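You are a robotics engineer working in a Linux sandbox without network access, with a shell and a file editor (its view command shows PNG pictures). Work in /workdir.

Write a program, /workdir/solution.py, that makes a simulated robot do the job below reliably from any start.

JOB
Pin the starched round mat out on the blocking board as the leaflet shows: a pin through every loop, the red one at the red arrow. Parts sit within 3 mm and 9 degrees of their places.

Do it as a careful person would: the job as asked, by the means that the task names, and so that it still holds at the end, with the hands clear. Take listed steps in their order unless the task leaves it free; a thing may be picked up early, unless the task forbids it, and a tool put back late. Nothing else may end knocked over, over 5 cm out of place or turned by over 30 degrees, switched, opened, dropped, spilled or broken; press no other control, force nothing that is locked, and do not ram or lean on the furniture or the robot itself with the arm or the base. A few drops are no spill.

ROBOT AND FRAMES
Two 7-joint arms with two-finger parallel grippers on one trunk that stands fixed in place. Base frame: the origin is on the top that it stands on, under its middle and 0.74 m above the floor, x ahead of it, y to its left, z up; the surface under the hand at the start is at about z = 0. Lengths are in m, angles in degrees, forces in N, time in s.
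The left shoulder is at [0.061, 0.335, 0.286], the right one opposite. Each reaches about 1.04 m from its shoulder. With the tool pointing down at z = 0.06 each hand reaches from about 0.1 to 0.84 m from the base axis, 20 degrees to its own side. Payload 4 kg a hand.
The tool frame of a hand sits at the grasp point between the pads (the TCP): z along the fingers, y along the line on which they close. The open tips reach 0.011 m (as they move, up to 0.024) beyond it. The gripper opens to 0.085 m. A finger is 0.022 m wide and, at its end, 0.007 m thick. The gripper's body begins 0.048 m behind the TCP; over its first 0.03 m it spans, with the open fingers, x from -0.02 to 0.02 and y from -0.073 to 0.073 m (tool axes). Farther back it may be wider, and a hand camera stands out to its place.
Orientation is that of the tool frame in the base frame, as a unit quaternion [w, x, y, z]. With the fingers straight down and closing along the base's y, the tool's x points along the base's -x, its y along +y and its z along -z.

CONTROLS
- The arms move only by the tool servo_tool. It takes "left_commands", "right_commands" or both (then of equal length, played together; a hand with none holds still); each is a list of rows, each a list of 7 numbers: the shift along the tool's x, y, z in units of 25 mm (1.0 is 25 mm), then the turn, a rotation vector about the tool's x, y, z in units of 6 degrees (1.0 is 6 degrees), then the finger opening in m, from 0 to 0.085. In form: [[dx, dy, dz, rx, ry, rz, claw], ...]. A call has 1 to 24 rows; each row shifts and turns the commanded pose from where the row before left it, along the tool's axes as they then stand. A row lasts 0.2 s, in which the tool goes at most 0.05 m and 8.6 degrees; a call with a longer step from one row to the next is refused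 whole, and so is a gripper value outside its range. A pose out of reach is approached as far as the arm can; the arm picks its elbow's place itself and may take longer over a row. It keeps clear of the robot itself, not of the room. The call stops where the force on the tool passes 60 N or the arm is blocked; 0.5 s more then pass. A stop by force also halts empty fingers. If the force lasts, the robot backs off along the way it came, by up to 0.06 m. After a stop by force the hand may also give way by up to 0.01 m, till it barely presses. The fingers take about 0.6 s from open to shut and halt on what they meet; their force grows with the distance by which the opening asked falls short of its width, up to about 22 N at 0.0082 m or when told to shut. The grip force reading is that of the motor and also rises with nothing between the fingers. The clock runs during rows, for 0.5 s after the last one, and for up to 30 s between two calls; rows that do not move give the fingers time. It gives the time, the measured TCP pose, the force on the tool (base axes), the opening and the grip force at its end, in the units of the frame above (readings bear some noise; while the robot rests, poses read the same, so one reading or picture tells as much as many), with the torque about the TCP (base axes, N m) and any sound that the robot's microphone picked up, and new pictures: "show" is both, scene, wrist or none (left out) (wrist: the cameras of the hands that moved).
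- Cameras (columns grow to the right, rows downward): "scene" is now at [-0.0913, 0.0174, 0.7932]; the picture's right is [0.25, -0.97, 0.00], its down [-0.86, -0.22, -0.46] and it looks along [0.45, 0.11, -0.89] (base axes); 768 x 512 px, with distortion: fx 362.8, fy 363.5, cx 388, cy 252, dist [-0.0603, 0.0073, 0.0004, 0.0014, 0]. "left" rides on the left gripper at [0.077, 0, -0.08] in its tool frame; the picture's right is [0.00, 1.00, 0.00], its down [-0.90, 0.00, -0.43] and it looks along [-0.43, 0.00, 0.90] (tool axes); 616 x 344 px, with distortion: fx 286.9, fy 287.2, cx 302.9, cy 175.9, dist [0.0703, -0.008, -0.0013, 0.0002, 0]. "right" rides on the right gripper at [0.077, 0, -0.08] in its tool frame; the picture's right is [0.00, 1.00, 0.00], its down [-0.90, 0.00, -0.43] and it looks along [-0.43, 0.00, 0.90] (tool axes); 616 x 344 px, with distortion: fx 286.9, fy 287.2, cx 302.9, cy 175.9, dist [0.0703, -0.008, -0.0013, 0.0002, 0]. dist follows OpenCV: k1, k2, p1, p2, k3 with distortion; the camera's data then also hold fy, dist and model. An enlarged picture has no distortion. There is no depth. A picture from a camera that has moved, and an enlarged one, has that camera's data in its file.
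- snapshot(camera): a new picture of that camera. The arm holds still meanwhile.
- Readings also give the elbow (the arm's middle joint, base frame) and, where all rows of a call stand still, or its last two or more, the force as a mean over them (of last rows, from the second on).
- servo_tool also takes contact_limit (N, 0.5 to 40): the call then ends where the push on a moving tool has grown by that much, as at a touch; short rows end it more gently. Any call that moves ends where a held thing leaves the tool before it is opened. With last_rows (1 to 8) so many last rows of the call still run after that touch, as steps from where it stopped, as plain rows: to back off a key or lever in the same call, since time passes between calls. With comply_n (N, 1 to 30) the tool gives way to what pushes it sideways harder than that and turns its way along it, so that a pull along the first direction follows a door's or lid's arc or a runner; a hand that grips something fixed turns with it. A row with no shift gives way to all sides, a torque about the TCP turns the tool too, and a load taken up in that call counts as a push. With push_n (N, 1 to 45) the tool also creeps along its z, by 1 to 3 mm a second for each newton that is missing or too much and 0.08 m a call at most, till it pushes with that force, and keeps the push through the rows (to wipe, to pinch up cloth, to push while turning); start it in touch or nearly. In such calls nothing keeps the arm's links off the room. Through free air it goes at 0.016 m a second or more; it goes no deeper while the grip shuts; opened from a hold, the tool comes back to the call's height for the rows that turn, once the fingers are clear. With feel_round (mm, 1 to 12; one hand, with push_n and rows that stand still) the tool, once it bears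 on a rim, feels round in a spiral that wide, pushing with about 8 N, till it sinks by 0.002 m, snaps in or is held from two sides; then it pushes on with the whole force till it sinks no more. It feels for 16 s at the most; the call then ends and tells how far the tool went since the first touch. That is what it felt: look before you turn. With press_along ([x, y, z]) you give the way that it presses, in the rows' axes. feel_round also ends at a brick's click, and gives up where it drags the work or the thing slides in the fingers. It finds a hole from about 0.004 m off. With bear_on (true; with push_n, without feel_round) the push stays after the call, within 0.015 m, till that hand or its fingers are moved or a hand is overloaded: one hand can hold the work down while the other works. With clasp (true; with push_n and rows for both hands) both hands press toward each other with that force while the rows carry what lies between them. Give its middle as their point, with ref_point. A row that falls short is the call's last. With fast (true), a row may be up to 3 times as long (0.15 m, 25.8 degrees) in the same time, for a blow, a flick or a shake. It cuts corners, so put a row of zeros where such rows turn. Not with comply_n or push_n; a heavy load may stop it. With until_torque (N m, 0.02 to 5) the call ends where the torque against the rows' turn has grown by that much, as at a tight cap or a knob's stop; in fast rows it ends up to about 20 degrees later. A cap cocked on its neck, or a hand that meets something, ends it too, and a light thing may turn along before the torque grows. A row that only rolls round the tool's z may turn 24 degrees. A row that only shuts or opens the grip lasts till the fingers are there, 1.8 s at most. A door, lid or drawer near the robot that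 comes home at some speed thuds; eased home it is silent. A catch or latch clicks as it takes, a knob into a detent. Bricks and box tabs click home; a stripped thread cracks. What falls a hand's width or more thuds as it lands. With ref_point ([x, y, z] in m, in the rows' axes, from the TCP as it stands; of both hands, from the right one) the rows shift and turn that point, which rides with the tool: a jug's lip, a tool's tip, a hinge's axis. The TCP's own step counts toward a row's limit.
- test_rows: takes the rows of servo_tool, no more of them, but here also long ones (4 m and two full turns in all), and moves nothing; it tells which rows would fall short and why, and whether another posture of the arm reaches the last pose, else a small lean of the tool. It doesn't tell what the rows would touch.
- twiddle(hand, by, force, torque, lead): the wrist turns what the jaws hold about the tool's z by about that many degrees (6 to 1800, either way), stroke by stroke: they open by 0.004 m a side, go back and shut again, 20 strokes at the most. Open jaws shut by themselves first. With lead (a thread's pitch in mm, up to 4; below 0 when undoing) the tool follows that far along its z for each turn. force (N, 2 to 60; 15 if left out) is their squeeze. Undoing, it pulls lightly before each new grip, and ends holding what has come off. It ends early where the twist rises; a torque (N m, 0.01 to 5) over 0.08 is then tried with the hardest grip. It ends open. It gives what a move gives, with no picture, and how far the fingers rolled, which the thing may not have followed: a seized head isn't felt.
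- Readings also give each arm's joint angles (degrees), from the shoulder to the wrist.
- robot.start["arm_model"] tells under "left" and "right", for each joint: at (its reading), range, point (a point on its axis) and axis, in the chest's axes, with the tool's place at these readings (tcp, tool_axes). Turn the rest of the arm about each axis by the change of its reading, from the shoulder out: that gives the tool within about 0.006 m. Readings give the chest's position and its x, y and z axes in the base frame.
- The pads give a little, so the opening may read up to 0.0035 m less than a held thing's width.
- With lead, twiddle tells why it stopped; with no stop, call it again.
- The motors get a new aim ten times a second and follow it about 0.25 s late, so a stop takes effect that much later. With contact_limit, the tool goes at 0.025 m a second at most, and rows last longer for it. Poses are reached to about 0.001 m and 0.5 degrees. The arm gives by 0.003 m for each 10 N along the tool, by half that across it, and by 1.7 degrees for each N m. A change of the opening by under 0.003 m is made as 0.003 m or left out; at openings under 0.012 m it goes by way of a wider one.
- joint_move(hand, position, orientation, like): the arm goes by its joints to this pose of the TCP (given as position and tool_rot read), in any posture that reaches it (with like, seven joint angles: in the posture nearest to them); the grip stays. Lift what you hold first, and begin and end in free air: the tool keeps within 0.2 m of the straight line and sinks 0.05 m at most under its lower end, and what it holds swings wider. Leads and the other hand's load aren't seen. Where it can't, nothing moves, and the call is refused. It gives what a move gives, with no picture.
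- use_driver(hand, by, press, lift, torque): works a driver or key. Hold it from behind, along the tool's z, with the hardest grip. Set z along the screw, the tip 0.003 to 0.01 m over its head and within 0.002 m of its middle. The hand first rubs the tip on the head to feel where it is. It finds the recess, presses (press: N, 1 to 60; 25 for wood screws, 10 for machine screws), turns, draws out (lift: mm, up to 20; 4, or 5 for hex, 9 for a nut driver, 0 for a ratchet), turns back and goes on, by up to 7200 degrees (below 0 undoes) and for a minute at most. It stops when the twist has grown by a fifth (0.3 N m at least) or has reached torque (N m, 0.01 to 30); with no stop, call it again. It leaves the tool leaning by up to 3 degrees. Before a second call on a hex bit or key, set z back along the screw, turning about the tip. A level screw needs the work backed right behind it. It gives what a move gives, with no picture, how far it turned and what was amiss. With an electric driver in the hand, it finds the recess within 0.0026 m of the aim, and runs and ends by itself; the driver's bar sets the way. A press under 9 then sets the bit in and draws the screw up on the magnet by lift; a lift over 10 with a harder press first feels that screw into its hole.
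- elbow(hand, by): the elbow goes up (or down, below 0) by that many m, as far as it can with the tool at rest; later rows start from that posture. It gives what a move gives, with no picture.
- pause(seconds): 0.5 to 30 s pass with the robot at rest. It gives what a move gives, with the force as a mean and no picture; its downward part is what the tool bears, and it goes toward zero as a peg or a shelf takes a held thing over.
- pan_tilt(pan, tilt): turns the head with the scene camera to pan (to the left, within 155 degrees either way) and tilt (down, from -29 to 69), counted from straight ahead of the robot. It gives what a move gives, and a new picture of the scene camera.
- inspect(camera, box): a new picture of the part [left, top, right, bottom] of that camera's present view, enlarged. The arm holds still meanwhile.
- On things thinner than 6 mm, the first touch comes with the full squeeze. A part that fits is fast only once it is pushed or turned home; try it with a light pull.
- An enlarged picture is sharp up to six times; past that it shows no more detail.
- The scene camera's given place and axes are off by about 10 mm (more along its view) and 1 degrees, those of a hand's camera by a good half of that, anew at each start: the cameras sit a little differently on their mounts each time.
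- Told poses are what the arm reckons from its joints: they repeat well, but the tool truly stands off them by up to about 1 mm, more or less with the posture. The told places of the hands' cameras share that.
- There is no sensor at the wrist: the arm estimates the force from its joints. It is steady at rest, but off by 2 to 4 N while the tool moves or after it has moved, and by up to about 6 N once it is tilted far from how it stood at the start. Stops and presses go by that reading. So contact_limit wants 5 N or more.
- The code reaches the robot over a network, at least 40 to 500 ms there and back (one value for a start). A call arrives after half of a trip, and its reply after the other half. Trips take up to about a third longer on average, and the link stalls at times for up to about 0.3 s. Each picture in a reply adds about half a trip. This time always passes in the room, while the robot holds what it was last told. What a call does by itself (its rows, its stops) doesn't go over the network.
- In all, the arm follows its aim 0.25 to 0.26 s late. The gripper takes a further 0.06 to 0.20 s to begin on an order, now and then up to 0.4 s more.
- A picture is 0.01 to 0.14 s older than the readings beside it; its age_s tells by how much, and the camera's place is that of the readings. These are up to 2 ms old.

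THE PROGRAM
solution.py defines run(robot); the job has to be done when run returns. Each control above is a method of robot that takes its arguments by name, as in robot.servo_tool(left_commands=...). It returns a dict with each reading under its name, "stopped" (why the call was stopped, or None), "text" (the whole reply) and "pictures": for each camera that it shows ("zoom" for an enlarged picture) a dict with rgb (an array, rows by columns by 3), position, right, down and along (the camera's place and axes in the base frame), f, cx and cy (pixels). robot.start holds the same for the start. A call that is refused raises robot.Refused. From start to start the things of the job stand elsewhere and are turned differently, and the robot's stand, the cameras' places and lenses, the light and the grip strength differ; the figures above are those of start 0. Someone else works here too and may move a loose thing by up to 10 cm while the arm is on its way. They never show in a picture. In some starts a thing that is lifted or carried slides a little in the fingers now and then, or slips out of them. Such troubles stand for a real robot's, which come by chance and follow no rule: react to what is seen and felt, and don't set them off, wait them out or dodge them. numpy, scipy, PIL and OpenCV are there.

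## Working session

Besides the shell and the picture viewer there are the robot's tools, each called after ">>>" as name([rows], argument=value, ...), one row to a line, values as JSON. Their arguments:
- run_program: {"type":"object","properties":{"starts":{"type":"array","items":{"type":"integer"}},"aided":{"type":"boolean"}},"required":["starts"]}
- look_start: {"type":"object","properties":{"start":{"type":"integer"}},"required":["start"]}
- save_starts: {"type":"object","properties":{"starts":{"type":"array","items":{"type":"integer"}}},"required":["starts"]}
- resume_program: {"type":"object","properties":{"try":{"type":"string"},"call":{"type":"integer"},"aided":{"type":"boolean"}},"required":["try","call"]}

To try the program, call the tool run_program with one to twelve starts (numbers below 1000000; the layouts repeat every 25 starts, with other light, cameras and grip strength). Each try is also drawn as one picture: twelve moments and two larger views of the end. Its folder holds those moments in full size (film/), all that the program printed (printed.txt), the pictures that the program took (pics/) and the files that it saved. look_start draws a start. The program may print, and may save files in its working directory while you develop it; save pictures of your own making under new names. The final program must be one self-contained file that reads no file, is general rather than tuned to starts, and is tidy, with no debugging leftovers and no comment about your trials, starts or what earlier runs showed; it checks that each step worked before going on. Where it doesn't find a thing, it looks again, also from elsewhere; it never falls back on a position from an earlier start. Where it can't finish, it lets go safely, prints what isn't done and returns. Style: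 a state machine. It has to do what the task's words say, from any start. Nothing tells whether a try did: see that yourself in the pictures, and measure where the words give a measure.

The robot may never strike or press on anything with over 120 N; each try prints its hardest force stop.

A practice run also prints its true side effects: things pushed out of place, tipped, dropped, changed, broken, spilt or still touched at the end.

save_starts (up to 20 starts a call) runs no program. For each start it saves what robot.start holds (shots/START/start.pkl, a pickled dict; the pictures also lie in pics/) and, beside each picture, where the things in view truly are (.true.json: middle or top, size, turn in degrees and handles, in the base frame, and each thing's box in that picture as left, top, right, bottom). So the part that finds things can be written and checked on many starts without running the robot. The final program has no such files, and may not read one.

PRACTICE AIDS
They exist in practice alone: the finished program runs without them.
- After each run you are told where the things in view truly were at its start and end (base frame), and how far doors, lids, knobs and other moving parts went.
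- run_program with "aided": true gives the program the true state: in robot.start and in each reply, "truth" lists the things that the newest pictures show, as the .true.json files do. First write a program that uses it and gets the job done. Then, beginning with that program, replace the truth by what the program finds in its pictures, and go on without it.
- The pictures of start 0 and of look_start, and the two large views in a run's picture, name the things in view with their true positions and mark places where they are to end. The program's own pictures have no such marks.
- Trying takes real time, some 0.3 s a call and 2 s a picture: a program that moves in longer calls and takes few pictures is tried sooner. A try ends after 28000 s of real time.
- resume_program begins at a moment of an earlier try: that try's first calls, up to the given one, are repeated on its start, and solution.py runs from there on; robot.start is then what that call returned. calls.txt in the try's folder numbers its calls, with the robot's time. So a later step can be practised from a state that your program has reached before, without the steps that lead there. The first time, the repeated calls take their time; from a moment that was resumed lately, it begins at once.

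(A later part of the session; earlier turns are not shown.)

View /workdir/pics/m1.png

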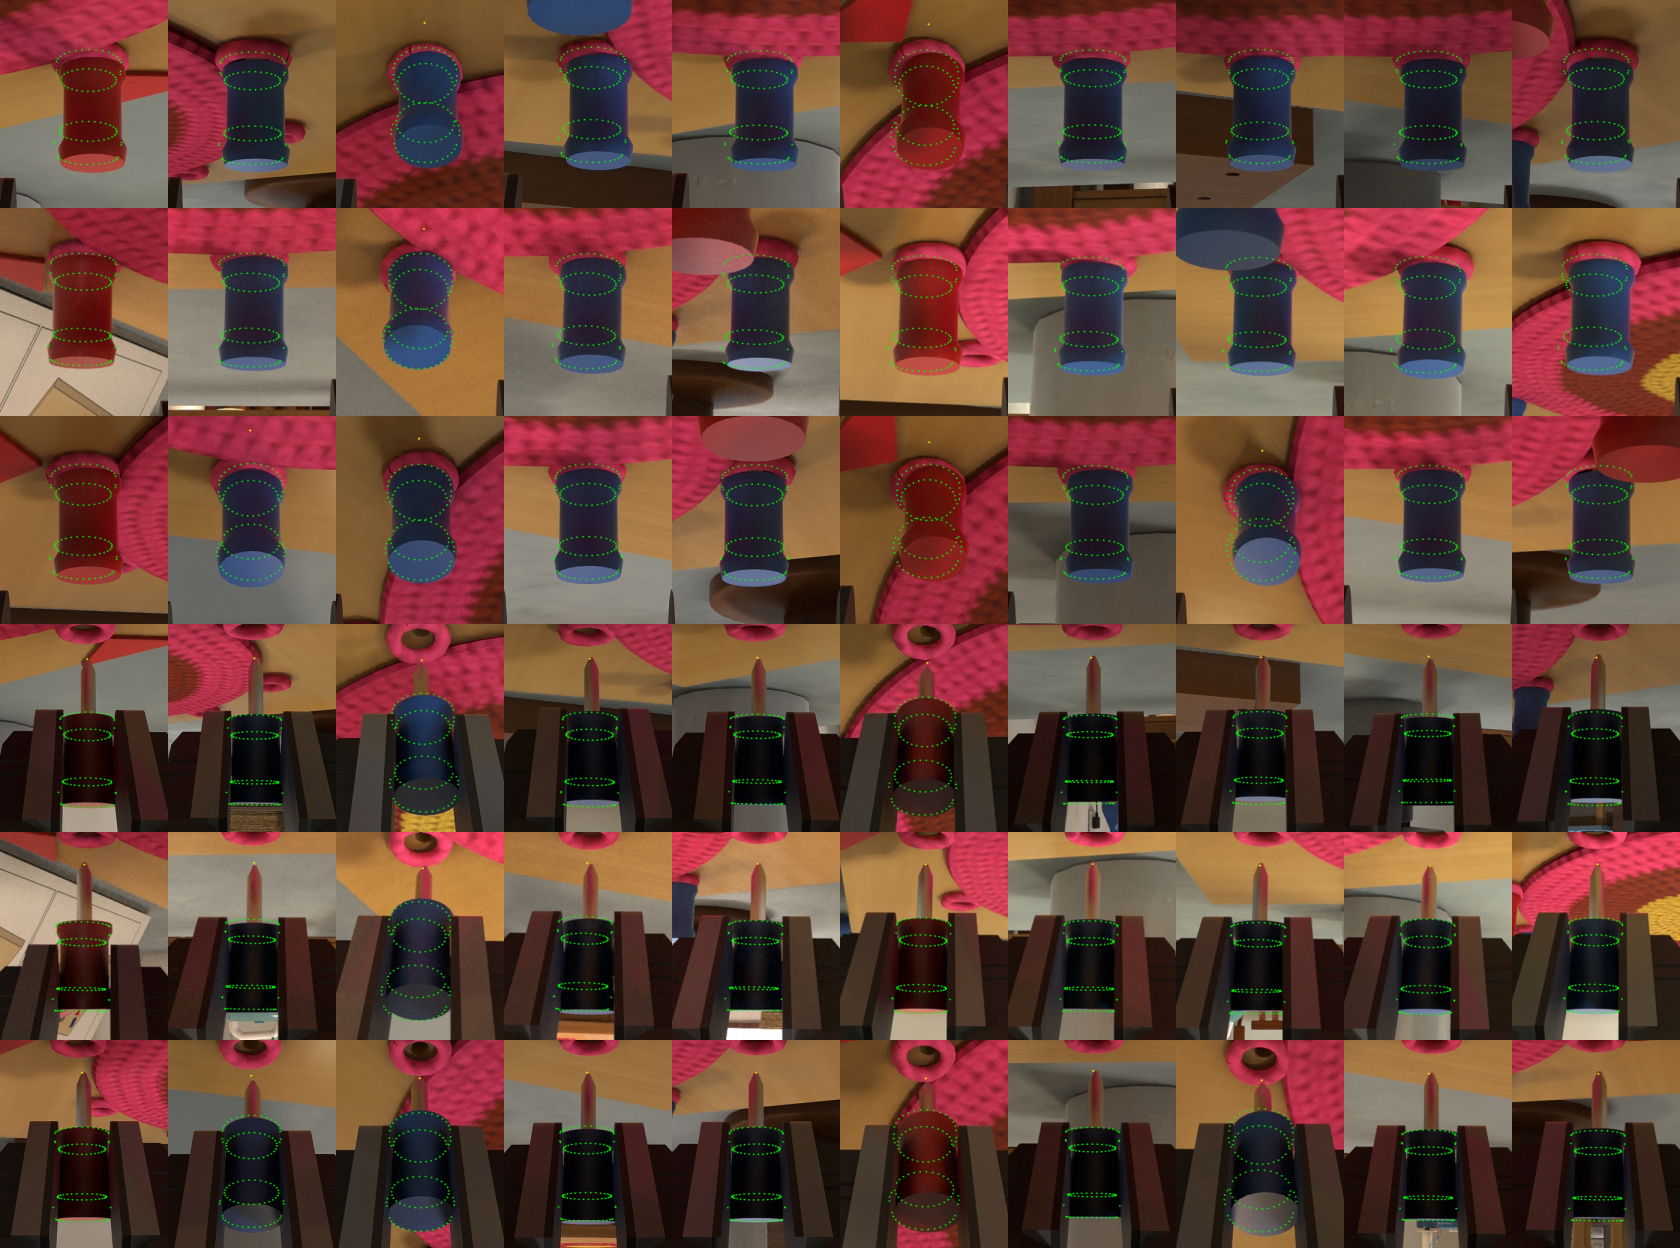

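```bash
cd /workdir && wc -l src/*.py && cat build.sh && cat src/10_geometry.py src/20_kinematics.py
```

```text
  175 src/10_geometry.py
  119 src/20_kinematics.py
  127 src/30_view.py
  125 src/40_room.py
  109 src/45_calib.py
  254 src/50_parts.py
    4 src/55_held.py
  107 src/60_world.py
  274 src/70_arm.py
  255 src/75_plans.py
  484 src/80_job.py
 2033 total
#!/bin/bash
cd /workdir; cat src/[0-9]*.py > sol.py; cp sol.py solution.py
if [ -n "$1" ]; then for f in "$@"; do cat $f >> solution.py; done; fi
"""Pins a starched round mat out on a blocking board, in the order that the leaflet shows.

One arm does the work while the other stays parked. The cameras are first calibrated on the
board's holes. The mat is carried by one of its loops. A lying pin is gripped with the hand
leaning one way and set with the hand leaning the other way, which stands it upright; a pin
that cannot be gripped like that is first laid down on a free part of the table.
"""
import contextlib
import functools
import itertools
from dataclasses import dataclass

import cv2
import numpy as np
from scipy.optimize import least_squares, minimize
from scipy.spatial.transform import Rotation

# Sizes of the things, in m.
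BOARD_SIDE, BOARD_TOP = 0.26, 0.02
OUTER_RING, INNER_RING, HOLE_RADIUS, LOOPS = 0.104, 0.068, 0.0024, 10
MAT_RADIUS, MAT_THICK = 0.0974, 0.004
LOOP_RADIUS, YARN_RADIUS = 0.0064, 0.0019
BLOCK_SIZE, BLOCK_TOP = (0.205, 0.08), 0.02
STAND_RADIUS, STAND_TOP = 0.08, 0.046
LEAFLET_WIDTH, LEAFLET_DEPTH, LEAFLET_TOP = 0.42, 0.15, 0.265
HEAD_RADIUS, HEAD_HALF, SHAFT_RADIUS, PIN_TIP = 0.007, 0.0105, 0.002, 0.0275
FINGER_HALF, FINGER_TIP = 0.011, 0.024
MAT_TOP = BOARD_TOP + MAT_THICK
HEAD_IN_BLOCK, HEAD_IN_BOARD = 0.0325, 0.034

# The leaflet's steps 3 to 6: holes counted round the ring from the red arrow, with their pins.
PIN_ORDER = [(0, "red")] + [(hole, "blue") for hole in (5, 2, 7, 3, 8, 1, 6, 4, 9)]

UP = np.array([0.0, 0.0, 1.0])
LEAFLET_FACE = np.array([-LEAFLET_TOP, 0, LEAFLET_DEPTH]) / np.hypot(LEAFLET_TOP, LEAFLET_DEPTH)


class Setback(Exception):
    """A step did not work; the state machine looks again and retries."""


class Refusal(Setback):
    """The robot would not carry out a call."""


# ---------------------------------------------------------------- geometry

def turn(axis, degrees):
    return Rotation.from_euler(axis, degrees, degrees=True).as_matrix()


def pose(rotation, position):
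    matrix = np.eye(4)
    matrix[:3, :3], matrix[:3, 3] = rotation, position
    return matrix


def nudge(six):
    """The pose of a shift (first three numbers) and a rotation vector (last three)."""
    return pose(Rotation.from_rotvec(six[3:6]).as_matrix(), six[:3])


def shifted(frame, shift):
    return pose(frame[:3, :3], frame[:3, 3] + shift)


def apply(frame, points):
    return np.asarray(points) @ frame[:3, :3].T + frame[:3, 3]


def inverse(frame):
    return pose(frame[:3, :3].T, -frame[:3, :3].T @ frame[:3, 3])


def length(vectors):
    return np.linalg.norm(vectors, axis=-1)


def unit(vectors):
    return vectors / np.maximum(length(vectors), 1e-12)[..., None]


def heading(degrees):
    """Level unit vectors at these bearings."""
    angle = np.radians(degrees)
    return np.stack([np.cos(angle), np.sin(angle), 0 * angle], -1)


def bearing(vector):
    return np.degrees(np.arctan2(vector[..., 1], vector[..., 0]))


def wrap(degrees, period=360):
    return (degrees + period / 2) % period - period / 2


def angle_between(a, b):
    return np.degrees(np.arccos(np.clip(a @ b, -1, 1)))


def at_height(point, z):
    return np.array([point[0], point[1], z])


def level_pose(point, yaw, z):
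    return pose(turn("z", yaw), at_height(point, z))


def pose_gap(a, b):
    """Distance and angle between two poses."""
    return (length(a[:3, 3] - b[:3, 3]),
            np.degrees(Rotation.from_matrix(a[:3, :3].T @ b[:3, :3]).magnitude()))


def blend(a, b, share):
    swing = Rotation.from_matrix(a[:3, :3].T @ b[:3, :3]).as_rotvec()
    return pose(a[:3, :3] @ Rotation.from_rotvec(swing * share).as_matrix(),
                a[:3, 3] + share * (b[:3, 3] - a[:3, 3]))


def hand_rotation(azimuth, lean):
    """Fingers down, camera on the side of azimuth; lean swings the tips toward that side."""
    return turn("z", azimuth + 180) @ np.diag([-1.0, 1.0, -1.0]) @ turn("y", lean)


def pose_through(rotation, tool_point, target):
    """The tool pose with this rotation that brings a point of the tool to the target."""
    return pose(rotation, target - rotation @ tool_point)


def ring(radius):
    return radius * heading(np.arange(LOOPS) * 360 / LOOPS)


def grid(centre, half, step):
    """A level square of points; rows run along y and columns along x."""
    count = int(round(half / step))
    x, y = np.meshgrid(*[np.arange(-count, count + 1) * step] * 2)
    return np.stack([x, y, 0 * x], -1) + centre


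def segment_distance(points, a, b):
    along = np.clip((points - a) @ (b - a) / ((b - a) @ (b - a)), 0, 1)
    return length(points - a - along[..., None] * (b - a))


def outside(*excesses):
    """Signed distance to a solid, from the signed distances to its faces."""
    excesses = np.stack(excesses)
    return np.sqrt((np.maximum(excesses, 0) ** 2).sum(0)) + np.minimum(excesses.max(0), 0)


def slab_distance(points, top, size):
    """Signed distance to a rectangular slab whose top face has the given pose."""
    local = apply(inverse(top), points)
    return outside(abs(local[..., 0]) - size[0] / 2, abs(local[..., 1]) - size[1] / 2,
                   local[..., 2])


@dataclass(eq=False)
class Pin:
    """A pin: the middle of its head and, once known, the direction from there to its tip."""
    colour: str
    head: np.ndarray
    axis: np.ndarray = None
    tries: int = 0

    @property
    def tip(self):
        return self.head + PIN_TIP * self.axis

    def moved(self, frame):
        return Pin(self.colour, apply(frame, self.head), frame[:3, :3] @ self.axis, self.tries)


# ---------------------------------------------------------------- the robot's shape

def finger_points(opening):
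    """Points on the outline of the two finger pads, in the tool frame."""
    inner = opening / 2
    return np.array([(x, side * y, z) for side in (-1, 1)
                     for x in np.linspace(-FINGER_HALF, FINGER_HALF, 4)
                     for y in (inner, inner + 0.007)
                     for z in (FINGER_TIP, 0.014, 0.0)])


def hand_spheres(opening):
    """Spheres (x, y, z, radius) that cover the hand behind its pads, in the tool frame."""
    inner = opening / 2
    spheres = [(0, 0, z, 0.044) for z in (-0.115, -0.145, -0.175, -0.205, -0.235)]
    spheres += [(0, 0, -0.27, 0.05), (0, 0, -0.065, 0.025), (0.082, 0, -0.102, 0.024)]
    for side in (-1, 1):
        spheres += [(0, side * (inner + 0.007), z, 0.0075) for z in (0.011, 0.002, -0.008)]
        spheres += [(0, side * (inner + 0.014), -0.03, 0.02),
                    (0, side * (0.03 + 0.55 * inner), -0.05, 0.021),
                    (0, side * (0.047 + 0.2 * inner), -0.072, 0.018),
                    (-0.044, side * 0.008, -0.096, 0.015), (-0.044, side * 0.008, -0.114, 0.015),
                    (0.058, side * 0.025, -0.155, 0.028)]
    return np.array(spheres)


class Kinematics:
    """One arm's joint geometry, brought to the base frame and to all joints at zero."""

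    def __init__(self, model, chest):
        self.limits = np.array(model["range"], float)
        self.axes = unit(np.array(model["axis"]) @ chest[:3, :3].T)
        self.points = apply(chest, model["point"])
        self.tool_at_zero = chest @ pose(np.array(model["tool_axes"]).T, model["tcp"])
        links = self.links(-np.array(model["at"]))
        self.axes = np.array([link[:3, :3] @ axis for link, axis in zip(links, self.axes)])
        self.points = np.array([apply(link, point) for link, point in zip(links, self.points)])
        self.tool_at_zero = links[-1] @ self.tool_at_zero
        self.shoulder = self.points[1]

    def links(self, joints):
        """How each of the seven links is displaced at these joint angles."""
        angles = np.radians(joints)
        steps = np.tile(np.eye(4), angles.shape + (1, 1))
        turns = Rotation.from_rotvec((angles[..., None] * self.axes).reshape(-1, 3))
        steps[..., :3, :3] = turns.as_matrix().reshape(angles.shape + (3, 3))
        steps[..., :3, 3] = self.points - (steps[..., :3, :3] @ self.points[..., None])[..., 0]
        for i in range(1, 7):
            steps[..., i, :, :] = steps[..., i - 1, :, :] @ steps[..., i, :, :]
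        return steps

    def joint_places(self, links):
        return (links[..., :3, :3] @ self.points[..., None])[..., 0] + links[..., :3, 3]

    def tool(self, joints):
        return self.links(joints)[..., 6, :, :] @ self.tool_at_zero

    def limb_points(self, joints):
        """Points along the middle of the upper arm and the forearm."""
        places = self.joint_places(self.links(joints))
        share = np.linspace(0, 1, 8)[1:, None]
        return np.concatenate([places[..., [a], :] * (1 - share) + places[..., [b], :] * share
                               for a, b in ((1, 3), (3, 5))], -2)

    def spheres(self, joints, opening):
        """Spheres that cover the whole arm from its foot to its fingers."""
        foot = [(*self.points[0, :2], z, 0.05) for z in np.linspace(0.02, self.shoulder[2], 8)]
        limbs = np.c_[self.limb_points(joints), np.full(14, 0.06)]
        pads = finger_points(opening)
        hand = np.r_[hand_spheres(opening), np.c_[pads, np.full(len(pads), 0.003)]]
        return np.r_[foot, limbs, np.c_[apply(self.tool(joints), hand[:, :3]), hand[:, 3]]]

    def margin(self, joints):
        """Degrees left to the nearest joint limit."""
        return np.minimum(joints - self.limits[:, 0], self.limits[:, 1] - joints).min(-1)

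    def refine(self, joints, target, steps=5):
        """Pulls rows of joint angles onto a tool pose; also tells which rows got there."""
        joints = np.array(joints, float)
        for _ in range(steps):
            links = self.links(joints)
            tool = links[:, 6] @ self.tool_at_zero
            swing = Rotation.from_matrix(target[:3, :3] @ tool[:, :3, :3].transpose(0, 2, 1))
            error = np.c_[target[:3, 3] - tool[:, :3, 3], 0.3 * swing.as_rotvec()]
            axes = (links[..., :3, :3] @ self.axes[..., None])[..., 0]
            levers = tool[:, None, :3, 3] - self.joint_places(links)
            effect = np.concatenate([np.cross(axes, levers), 0.3 * axes], -1)
            normal = effect.transpose(0, 2, 1) @ effect + 1e-4 * np.eye(6)
            joints += np.degrees(effect @ np.linalg.solve(normal, error[..., None]))[..., 0]
        return joints, length(error) < 0.001

    def postures(self, target):
        """Joint angles with the elbow up that reach a tool pose."""
        upper, fore = length(self.points[[3, 5]] - self.points[[1, 3]])
        wrist = apply(target @ inverse(self.tool_at_zero), self.points[5]) - self.shoulder
        cosine = (wrist @ wrist - upper ** 2 - fore ** 2) / (2 * upper * fore)
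        reach, seeds = np.hypot(*wrist[:2]), []
        bend = np.arccos(np.clip(cosine, -1, 1))
        for twist in np.radians([0, -30, 30, -60, 60]):
            ahead, aside = fore * np.sin(bend) * np.cos(twist), fore * np.sin(bend) * np.sin(twist)
            if not -0.85 < cosine < 0.97 or abs(aside) > 0.95 * reach:
                continue
            pan = np.arctan2(wrist[1], wrist[0]) - np.arcsin(aside / reach)
            lift = (np.arctan2(np.sqrt(reach ** 2 - aside ** 2), wrist[2])
                    - np.arctan2(ahead, upper + fore * cosine))
            forearm = (Rotation.from_euler("ZYZ", [pan, lift, twist])
                       * Rotation.from_euler("Y", bend)).as_matrix()
            rest = forearm.T @ target[:3, :3] @ self.tool_at_zero[:3, :3].T
            roll, spin = np.arctan2(rest[1, 2], rest[0, 2]), np.arctan2(rest[2, 1], -rest[2, 0])
            nod = np.arccos(np.clip(rest[2, 2], -1, 1))
            seeds += [(pan, lift, twist, bend, roll, nod, spin),
                      (pan, lift, twist, bend, roll + np.pi, -nod, spin + np.pi)]
        if not seeds:
            return np.zeros((0, 7))
        senses = np.sign(self.axes[np.arange(7), [2, 1, 2, 1, 2, 1, 2]])
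        joints, reached = self.refine(wrap(np.degrees(seeds)) * senses, target)
        return joints[reached & (self.margin(joints) > 3)]
```

```bash
cd /workdir && cat src/30_view.py src/40_room.py
```

```text
# ---------------------------------------------------------------- pictures

# Hue (degrees) and strength of each colour in the plane of log(red/green) and log(blue/green).
COLOURS = {"wood": (-71, -55, 0.45, 1.1), "block": (-54, -36, 0.42, 0.95),
           "yellow": (-85, -71, 0.8, 3), "brown": (-40, -20, 0.75, 3),
           "red": (-19, 3, 0.8, 5), "pink": (6, 35, 0.6, 5), "blue": (100, 170, 0.22, 5)}


def camera_pose(picture):
    axes = np.array([picture["right"], picture["down"], picture["along"]]).T
    return pose(Rotation.from_matrix(axes).as_matrix(), picture["position"])


class View:
    """A picture with its camera. Parts that show the robot or the leaflet are not open."""

    def __init__(self, picture, correction, robot_spheres=(), leaflet=None):
        self.rgb = np.asarray(picture["rgb"], np.float32)
        self.told = camera_pose(picture)
        self.frame = self.told @ correction
        self.focal = np.array([picture["f"], picture.get("fy", picture["f"])], float)
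        self.middle = np.array([picture["cx"], picture["cy"]], float)
        self.distortion = np.array(picture.get("dist", np.zeros(5)), float)
        self.size = np.array(self.rgb.shape[1::-1])
        self.logs = np.log(cv2.GaussianBlur(self.rgb, (0, 0), 0.7) + 4)
        self.warmth = self.logs[..., 0] - self.logs[..., 1]
        self.blueness = self.logs[..., 2] - self.logs[..., 1]
        self.hue = np.degrees(np.arctan2(self.blueness, self.warmth))
        self.strength = np.hypot(self.warmth, self.blueness)
        self.light = self.logs[..., :2].mean(-1)
        self.past_robot, self.open = self.unhidden(robot_spheres, leaflet)
        self.on_leaflet = self.past_robot > self.open

    @property
    def eye(self):
        return self.frame[:3, 3]

    def unhidden(self, spheres, leaflet):
        """Masks of what is seen past the robot, and past both the robot and the leaflet."""
        u, v = np.meshgrid(*[np.linspace(0, n - 1, n // 3) for n in self.size])
        rays, robot, paper = self.rays(np.stack([u, v], -1)), u < 0, u < 0
        for *centre, radius in spheres:
            way = np.array(centre) - self.eye
            if length(way) > radius:
                robot |= rays @ way > np.sqrt(way @ way - radius ** 2)
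        if leaflet is not None:
            eye, rays = apply(inverse(leaflet), self.eye), rays @ leaflet[:3, :3]
            reach = -(eye @ LEAFLET_FACE) / np.minimum(rays @ LEAFLET_FACE, -1e-6)
            _, y, z = np.moveaxis(eye + reach[..., None] * rays, -1, 0)
            paper = (reach > 0) & (abs(y) < LEAFLET_WIDTH / 2) & (z > 0.016) & (z < LEAFLET_TOP)
        return [cv2.resize(1 - hidden.astype(np.float32), tuple(self.size),
                           interpolation=cv2.INTER_NEAREST) for hidden in (robot, robot | paper)]

    def project(self, points):
        local = apply(inverse(self.frame), points)
        depth = np.maximum(local[..., 2], 1e-3)
        x, y = np.clip(local[..., 0] / depth, -2, 2), np.clip(local[..., 1] / depth, -2, 2)
        k1, k2, p1, p2, k3 = self.distortion
        r2 = x * x + y * y
        gain = 1 + r2 * (k1 + r2 * (k2 + r2 * k3))
        bent = np.stack([x * gain + 2 * p1 * x * y + p2 * (r2 + 2 * x * x),
                         y * gain + p1 * (r2 + 2 * y * y) + 2 * p2 * x * y], -1)
        return bent * self.focal + self.middle

    def rays(self, pixels):
        plain = (np.asarray(pixels, float) - self.middle) / self.focal
        if self.distortion.any() and plain.size:
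            plain = cv2.undistortPoints(plain.reshape(-1, 1, 2), np.eye(3),
                                        self.distortion).reshape(plain.shape)
        local = np.concatenate([plain, np.ones(plain.shape[:-1] + (1,))], -1)
        return unit(local) @ self.frame[:3, :3].T

    def on_level(self, pixels, z):
        rays = self.rays(pixels)
        return self.eye + rays * (z - self.eye[2]) / np.minimum(rays[..., 2:], -1e-3)

    def pixel_size(self, point):
        return apply(inverse(self.frame), point)[2] / self.focal[0]

    def sample(self, image, points):
        """An image's values where these points appear; zero outside the picture."""
        pixels = self.project(points).astype(np.float32)
        flat = pixels.reshape(-1, 2)
        padded = np.r_[flat, np.zeros((-len(flat) % 1024, 2), np.float32)].reshape(-1, 1024, 2)
        values = cv2.remap(np.asarray(image, np.float32), padded, None, cv2.INTER_LINEAR)
        channels = image.shape[2:]
        return values.reshape((-1,) + channels)[:len(flat)].reshape(pixels.shape[:-1] + channels)

    def sees(self, points):
        return self.sample(self.open, points) > 0.99

    def mask(self, *colours):
        found = np.zeros(self.hue.shape, bool)
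        for low, high, weak, strong in map(COLOURS.get, colours):
            found |= ((self.hue > low) & (self.hue < high)
                      & (self.strength > weak) & (self.strength < strong))
        return found

    def outline(self, mask):
        """Pixels along the border of a mask, except where the border is not the thing's own."""
        fine = cv2.resize(cv2.GaussianBlur(mask.astype(np.float32), (0, 0), 0.7), None,
                          fx=3, fy=3, interpolation=cv2.INTER_LINEAR)
        lines, _ = cv2.findContours((fine > 0.42).astype(np.uint8), cv2.RETR_LIST,
                                    cv2.CHAIN_APPROX_NONE)
        pixels = np.concatenate([line[::3, 0] for line in lines] + [np.zeros((0, 2), int)])
        free = cv2.erode(self.open, np.ones((5, 5)), borderValue=0)
        return (pixels[free[pixels[:, 1] // 3, pixels[:, 0] // 3] > 0] - 1) / 3


def thinned(items, count):
    return items[::len(items) // count + 1]


def opened(mask, size):
    shape = cv2.getStructuringElement(cv2.MORPH_ELLIPSE, (int(size) | 1,) * 2)
    return cv2.morphologyEx(mask.astype(np.uint8), cv2.MORPH_OPEN, shape)


def peak(scores):
    return np.unravel_index(np.argmax(scores), scores.shape)


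def robust(misses):
    """Residuals for a least-squares fit in which outliers count for little."""
    return np.sign(misses) * np.sqrt(np.log1p(misses ** 2))


# ---------------------------------------------------------------- finding the large things

AREA_MIDDLE, AREA_HALF = (0.35, 0.15), 0.75


def votes(views, points, colours, neutral=()):
    """+1 where the points show one of the colours, -1 where not, 0 where they are hidden."""
    total = 0
    for view in views:
        vote = np.where(view.mask(*colours), 1.0, -1.0) * ~view.mask(*neutral) * view.open
        total = total + view.sample(vote, points)
    return np.clip(total, -1, 1).astype(np.float32)


def find_slab(views, colour, size, z, near=AREA_MIDDLE, within=AREA_HALF, neutral=()):
    """The pose of the top face of a level rectangle of this colour, or None."""
    best, yaws = None, np.arange(0, 90 if size[0] == size[1] else 180, 4.0)
    for step in (0.005, 0.0015):
        points = grid(at_height(near, z), within, step)
        field = votes(views, points, [colour], neutral)
        patch = grid(np.zeros(3), np.hypot(*size) / 2 + 0.02, step)
        found = []
        for yaw in yaws:
            excess = (abs(patch @ turn("z", yaw))[..., :2] - np.array(size) / 2).max(-1)
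            shape = (excess < 0) - 1.0 * ((excess >= 0) & (excess < 0.012))
            scores = cv2.filter2D(field, -1, shape / abs(shape).sum(),
                                  borderType=cv2.BORDER_CONSTANT)
            found.append((scores.max(), yaw, points[peak(scores)]))
        best, yaw, near = max(found, key=lambda entry: entry[0])
        within, yaws = np.hypot(*size) / 2 + 0.03, yaw + np.arange(-4, 4.1, 0.5)
    return level_pose(near, yaw, z) if best > 0.3 else None


def find_board(views):
    """The rough pose of the board's top, its x toward the red arrow, and whether that showed."""
    board = find_slab(views, "wood", (BOARD_SIDE, BOARD_SIDE), BOARD_TOP,
                      neutral=("pink", "brown", "yellow", "red"))
    if board is None:
        return None, False
    sides = [board @ pose(turn("z", 90 * k), 0) for k in range(4)]
    patch = grid(np.array([BOARD_SIDE / 2 - 0.005, 0, 0]), 0.01, 0.002)
    redness = [max(view.sample(view.mask("red") * view.open, apply(side, patch)).mean()
                   for view in views) for side in sides]
    second, first = np.sort(redness)[-2:]
    return sides[int(np.argmax(redness))], first > 0.15 and first > 1.5 * second


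def find_mat_roughly(views, z):
    """The middle of the mat if it lies at about this height, or None."""
    points = grid(at_height(AREA_MIDDLE, z), AREA_HALF, 0.004)
    radius = length(grid(np.zeros(3), MAT_RADIUS, 0.004)) / MAT_RADIUS
    scores = 0
    for colour, low, high in (("yellow", 0, 0.42), ("brown", 0.52, 0.72), ("pink", 0.8, 1)):
        shape = 1.0 * ((radius >= low) & (radius < high))
        scores = scores + cv2.filter2D(votes(views, points, [colour]), -1, shape / shape.sum())
    return points[peak(scores)] if scores.max() > 0.8 else None


def table_mask(view, board):
    """Where the picture has the colour of the bare table round the board."""
    around = apply(board, grid(-BOARD_TOP * UP, 0.25, 0.01))
    plain = view.sees(around) & (view.sample(view.strength, around) < 0.25)
    if plain.sum() < 50:
        return np.zeros(view.hue.shape, bool)
    warmth, blueness = [cv2.GaussianBlur(layer, (0, 0), 1.0) for layer in
                        (view.warmth, view.blueness)]
    usual = [np.percentile(view.sample(layer, around)[plain], share)
             for layer, share in ((warmth, 35), (blueness, 50), (view.light, 50))]
    return ((abs(warmth - usual[0] + 0.02) < 0.07) & (abs(blueness - usual[1]) < 0.12)
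            & (view.light - usual[2] < 0.35) & (view.light - usual[2] > -0.8))


def find_walls(view, board):
    """The walls along the table's far and left edges, as (outward direction, distance)."""
    points = grid(at_height(AREA_MIDDLE, 0), AREA_HALF + 0.1, 0.004)
    table = view.sample(table_mask(view, board) * view.open, points)
    plain = view.sees(points) & (view.sample(view.strength, points) < 0.45)
    plain = cv2.erode(plain.astype(np.uint8), np.ones((7, 7))) > 0
    tone = cv2.GaussianBlur(view.sample(view.light + 3 * view.warmth, points), (0, 0), 1.2)
    rise = np.stack(np.gradient(tone)[::-1] + (0 * tone,), -1)
    rim = plain & (length(rise) > 0.02) & (cv2.blur(table, (9, 9)) > 0.15)
    rim_points, rise, surface = points[rim], rise[rim], points[opened(table > 0.5, 15) > 0]
    if len(rim_points) < 100:
        return None
    bins = np.arange(-1.5, 1.5, 0.002)

    def edge(direction):
        """The line with the clearest step from table to wall and little table beyond it."""
        weights = np.minimum(length(rise), 0.12) * (unit(rise) @ direction > 0.9)
        steps = np.histogram(rim_points @ direction, bins, weights=weights)[0]
        beyond = np.cumsum(np.histogram(surface @ direction, bins)[0][::-1])[::-1]
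        scores = np.convolve(steps, np.hanning(9), "same") * (beyond < 0.06 * len(surface))
        return scores.max(), bins[np.argmax(scores)] + 0.001

    yaw = max(np.arange(-60, 30, 0.5),
              key=lambda yaw: sum(edge(heading(yaw + side))[0] for side in (0, 90, 180)))
    return [(heading(yaw + side), edge(heading(yaw + side))[1]) for side in (0, 90)]


def find_leaflet(view, board, far_wall):
    """The pose of the middle of the leaflet's lower edge, with x toward the wall behind it."""
    toward, distance = far_wall
    slope = unit(np.array([LEAFLET_DEPTH, 0, LEAFLET_TOP]))
    across = np.array([0.0, 1.0, 0.0])
    rim = [(y * across, slope) for y in np.linspace(-0.2, 0.2, 21)]
    rim += [(side * LEAFLET_WIDTH / 2 * across + up * slope, -side * across)
            for side in (-1, 1) for up in np.linspace(0.015, 0.14, 10)]
    edge, inward = map(np.array, zip(*rim))
    table = table_mask(view, board)
    paper = cv2.GaussianBlur(((view.strength < 0.4) & ~table) * view.past_robot, (0, 0), 0.8)
    other = cv2.GaussianBlur((table | view.mask("wood")) * view.past_robot, (0, 0), 0.8)
    near = at_height(board[:3, 3] + toward * (distance - 0.2 - board[:3, 3] @ toward), 0)
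    yaw, score = bearing(toward), 0
    for half, step, spread, inset in ((0.26, 0.008, 12, 0.009), (0.016, 0.002, 3, 0.004)):
        places, found = grid(near, half, step), []
        for trial in yaw + np.linspace(-spread, spread, 13):
            inner, outer = [places[:, :, None] + (edge + way * inset * inward) @ turn("z", trial).T
                            for way in (1, -1)]
            scores = (view.sample(paper, inner) * view.sample(other, outer)
                      - 0.5 * view.sample(other, inner)).mean(-1)
            found.append((scores.max(), trial, places[peak(scores)]))
        score, yaw, near = max(found, key=lambda entry: entry[0])
    return level_pose(near, yaw, 0) if score > 0.15 else None
```

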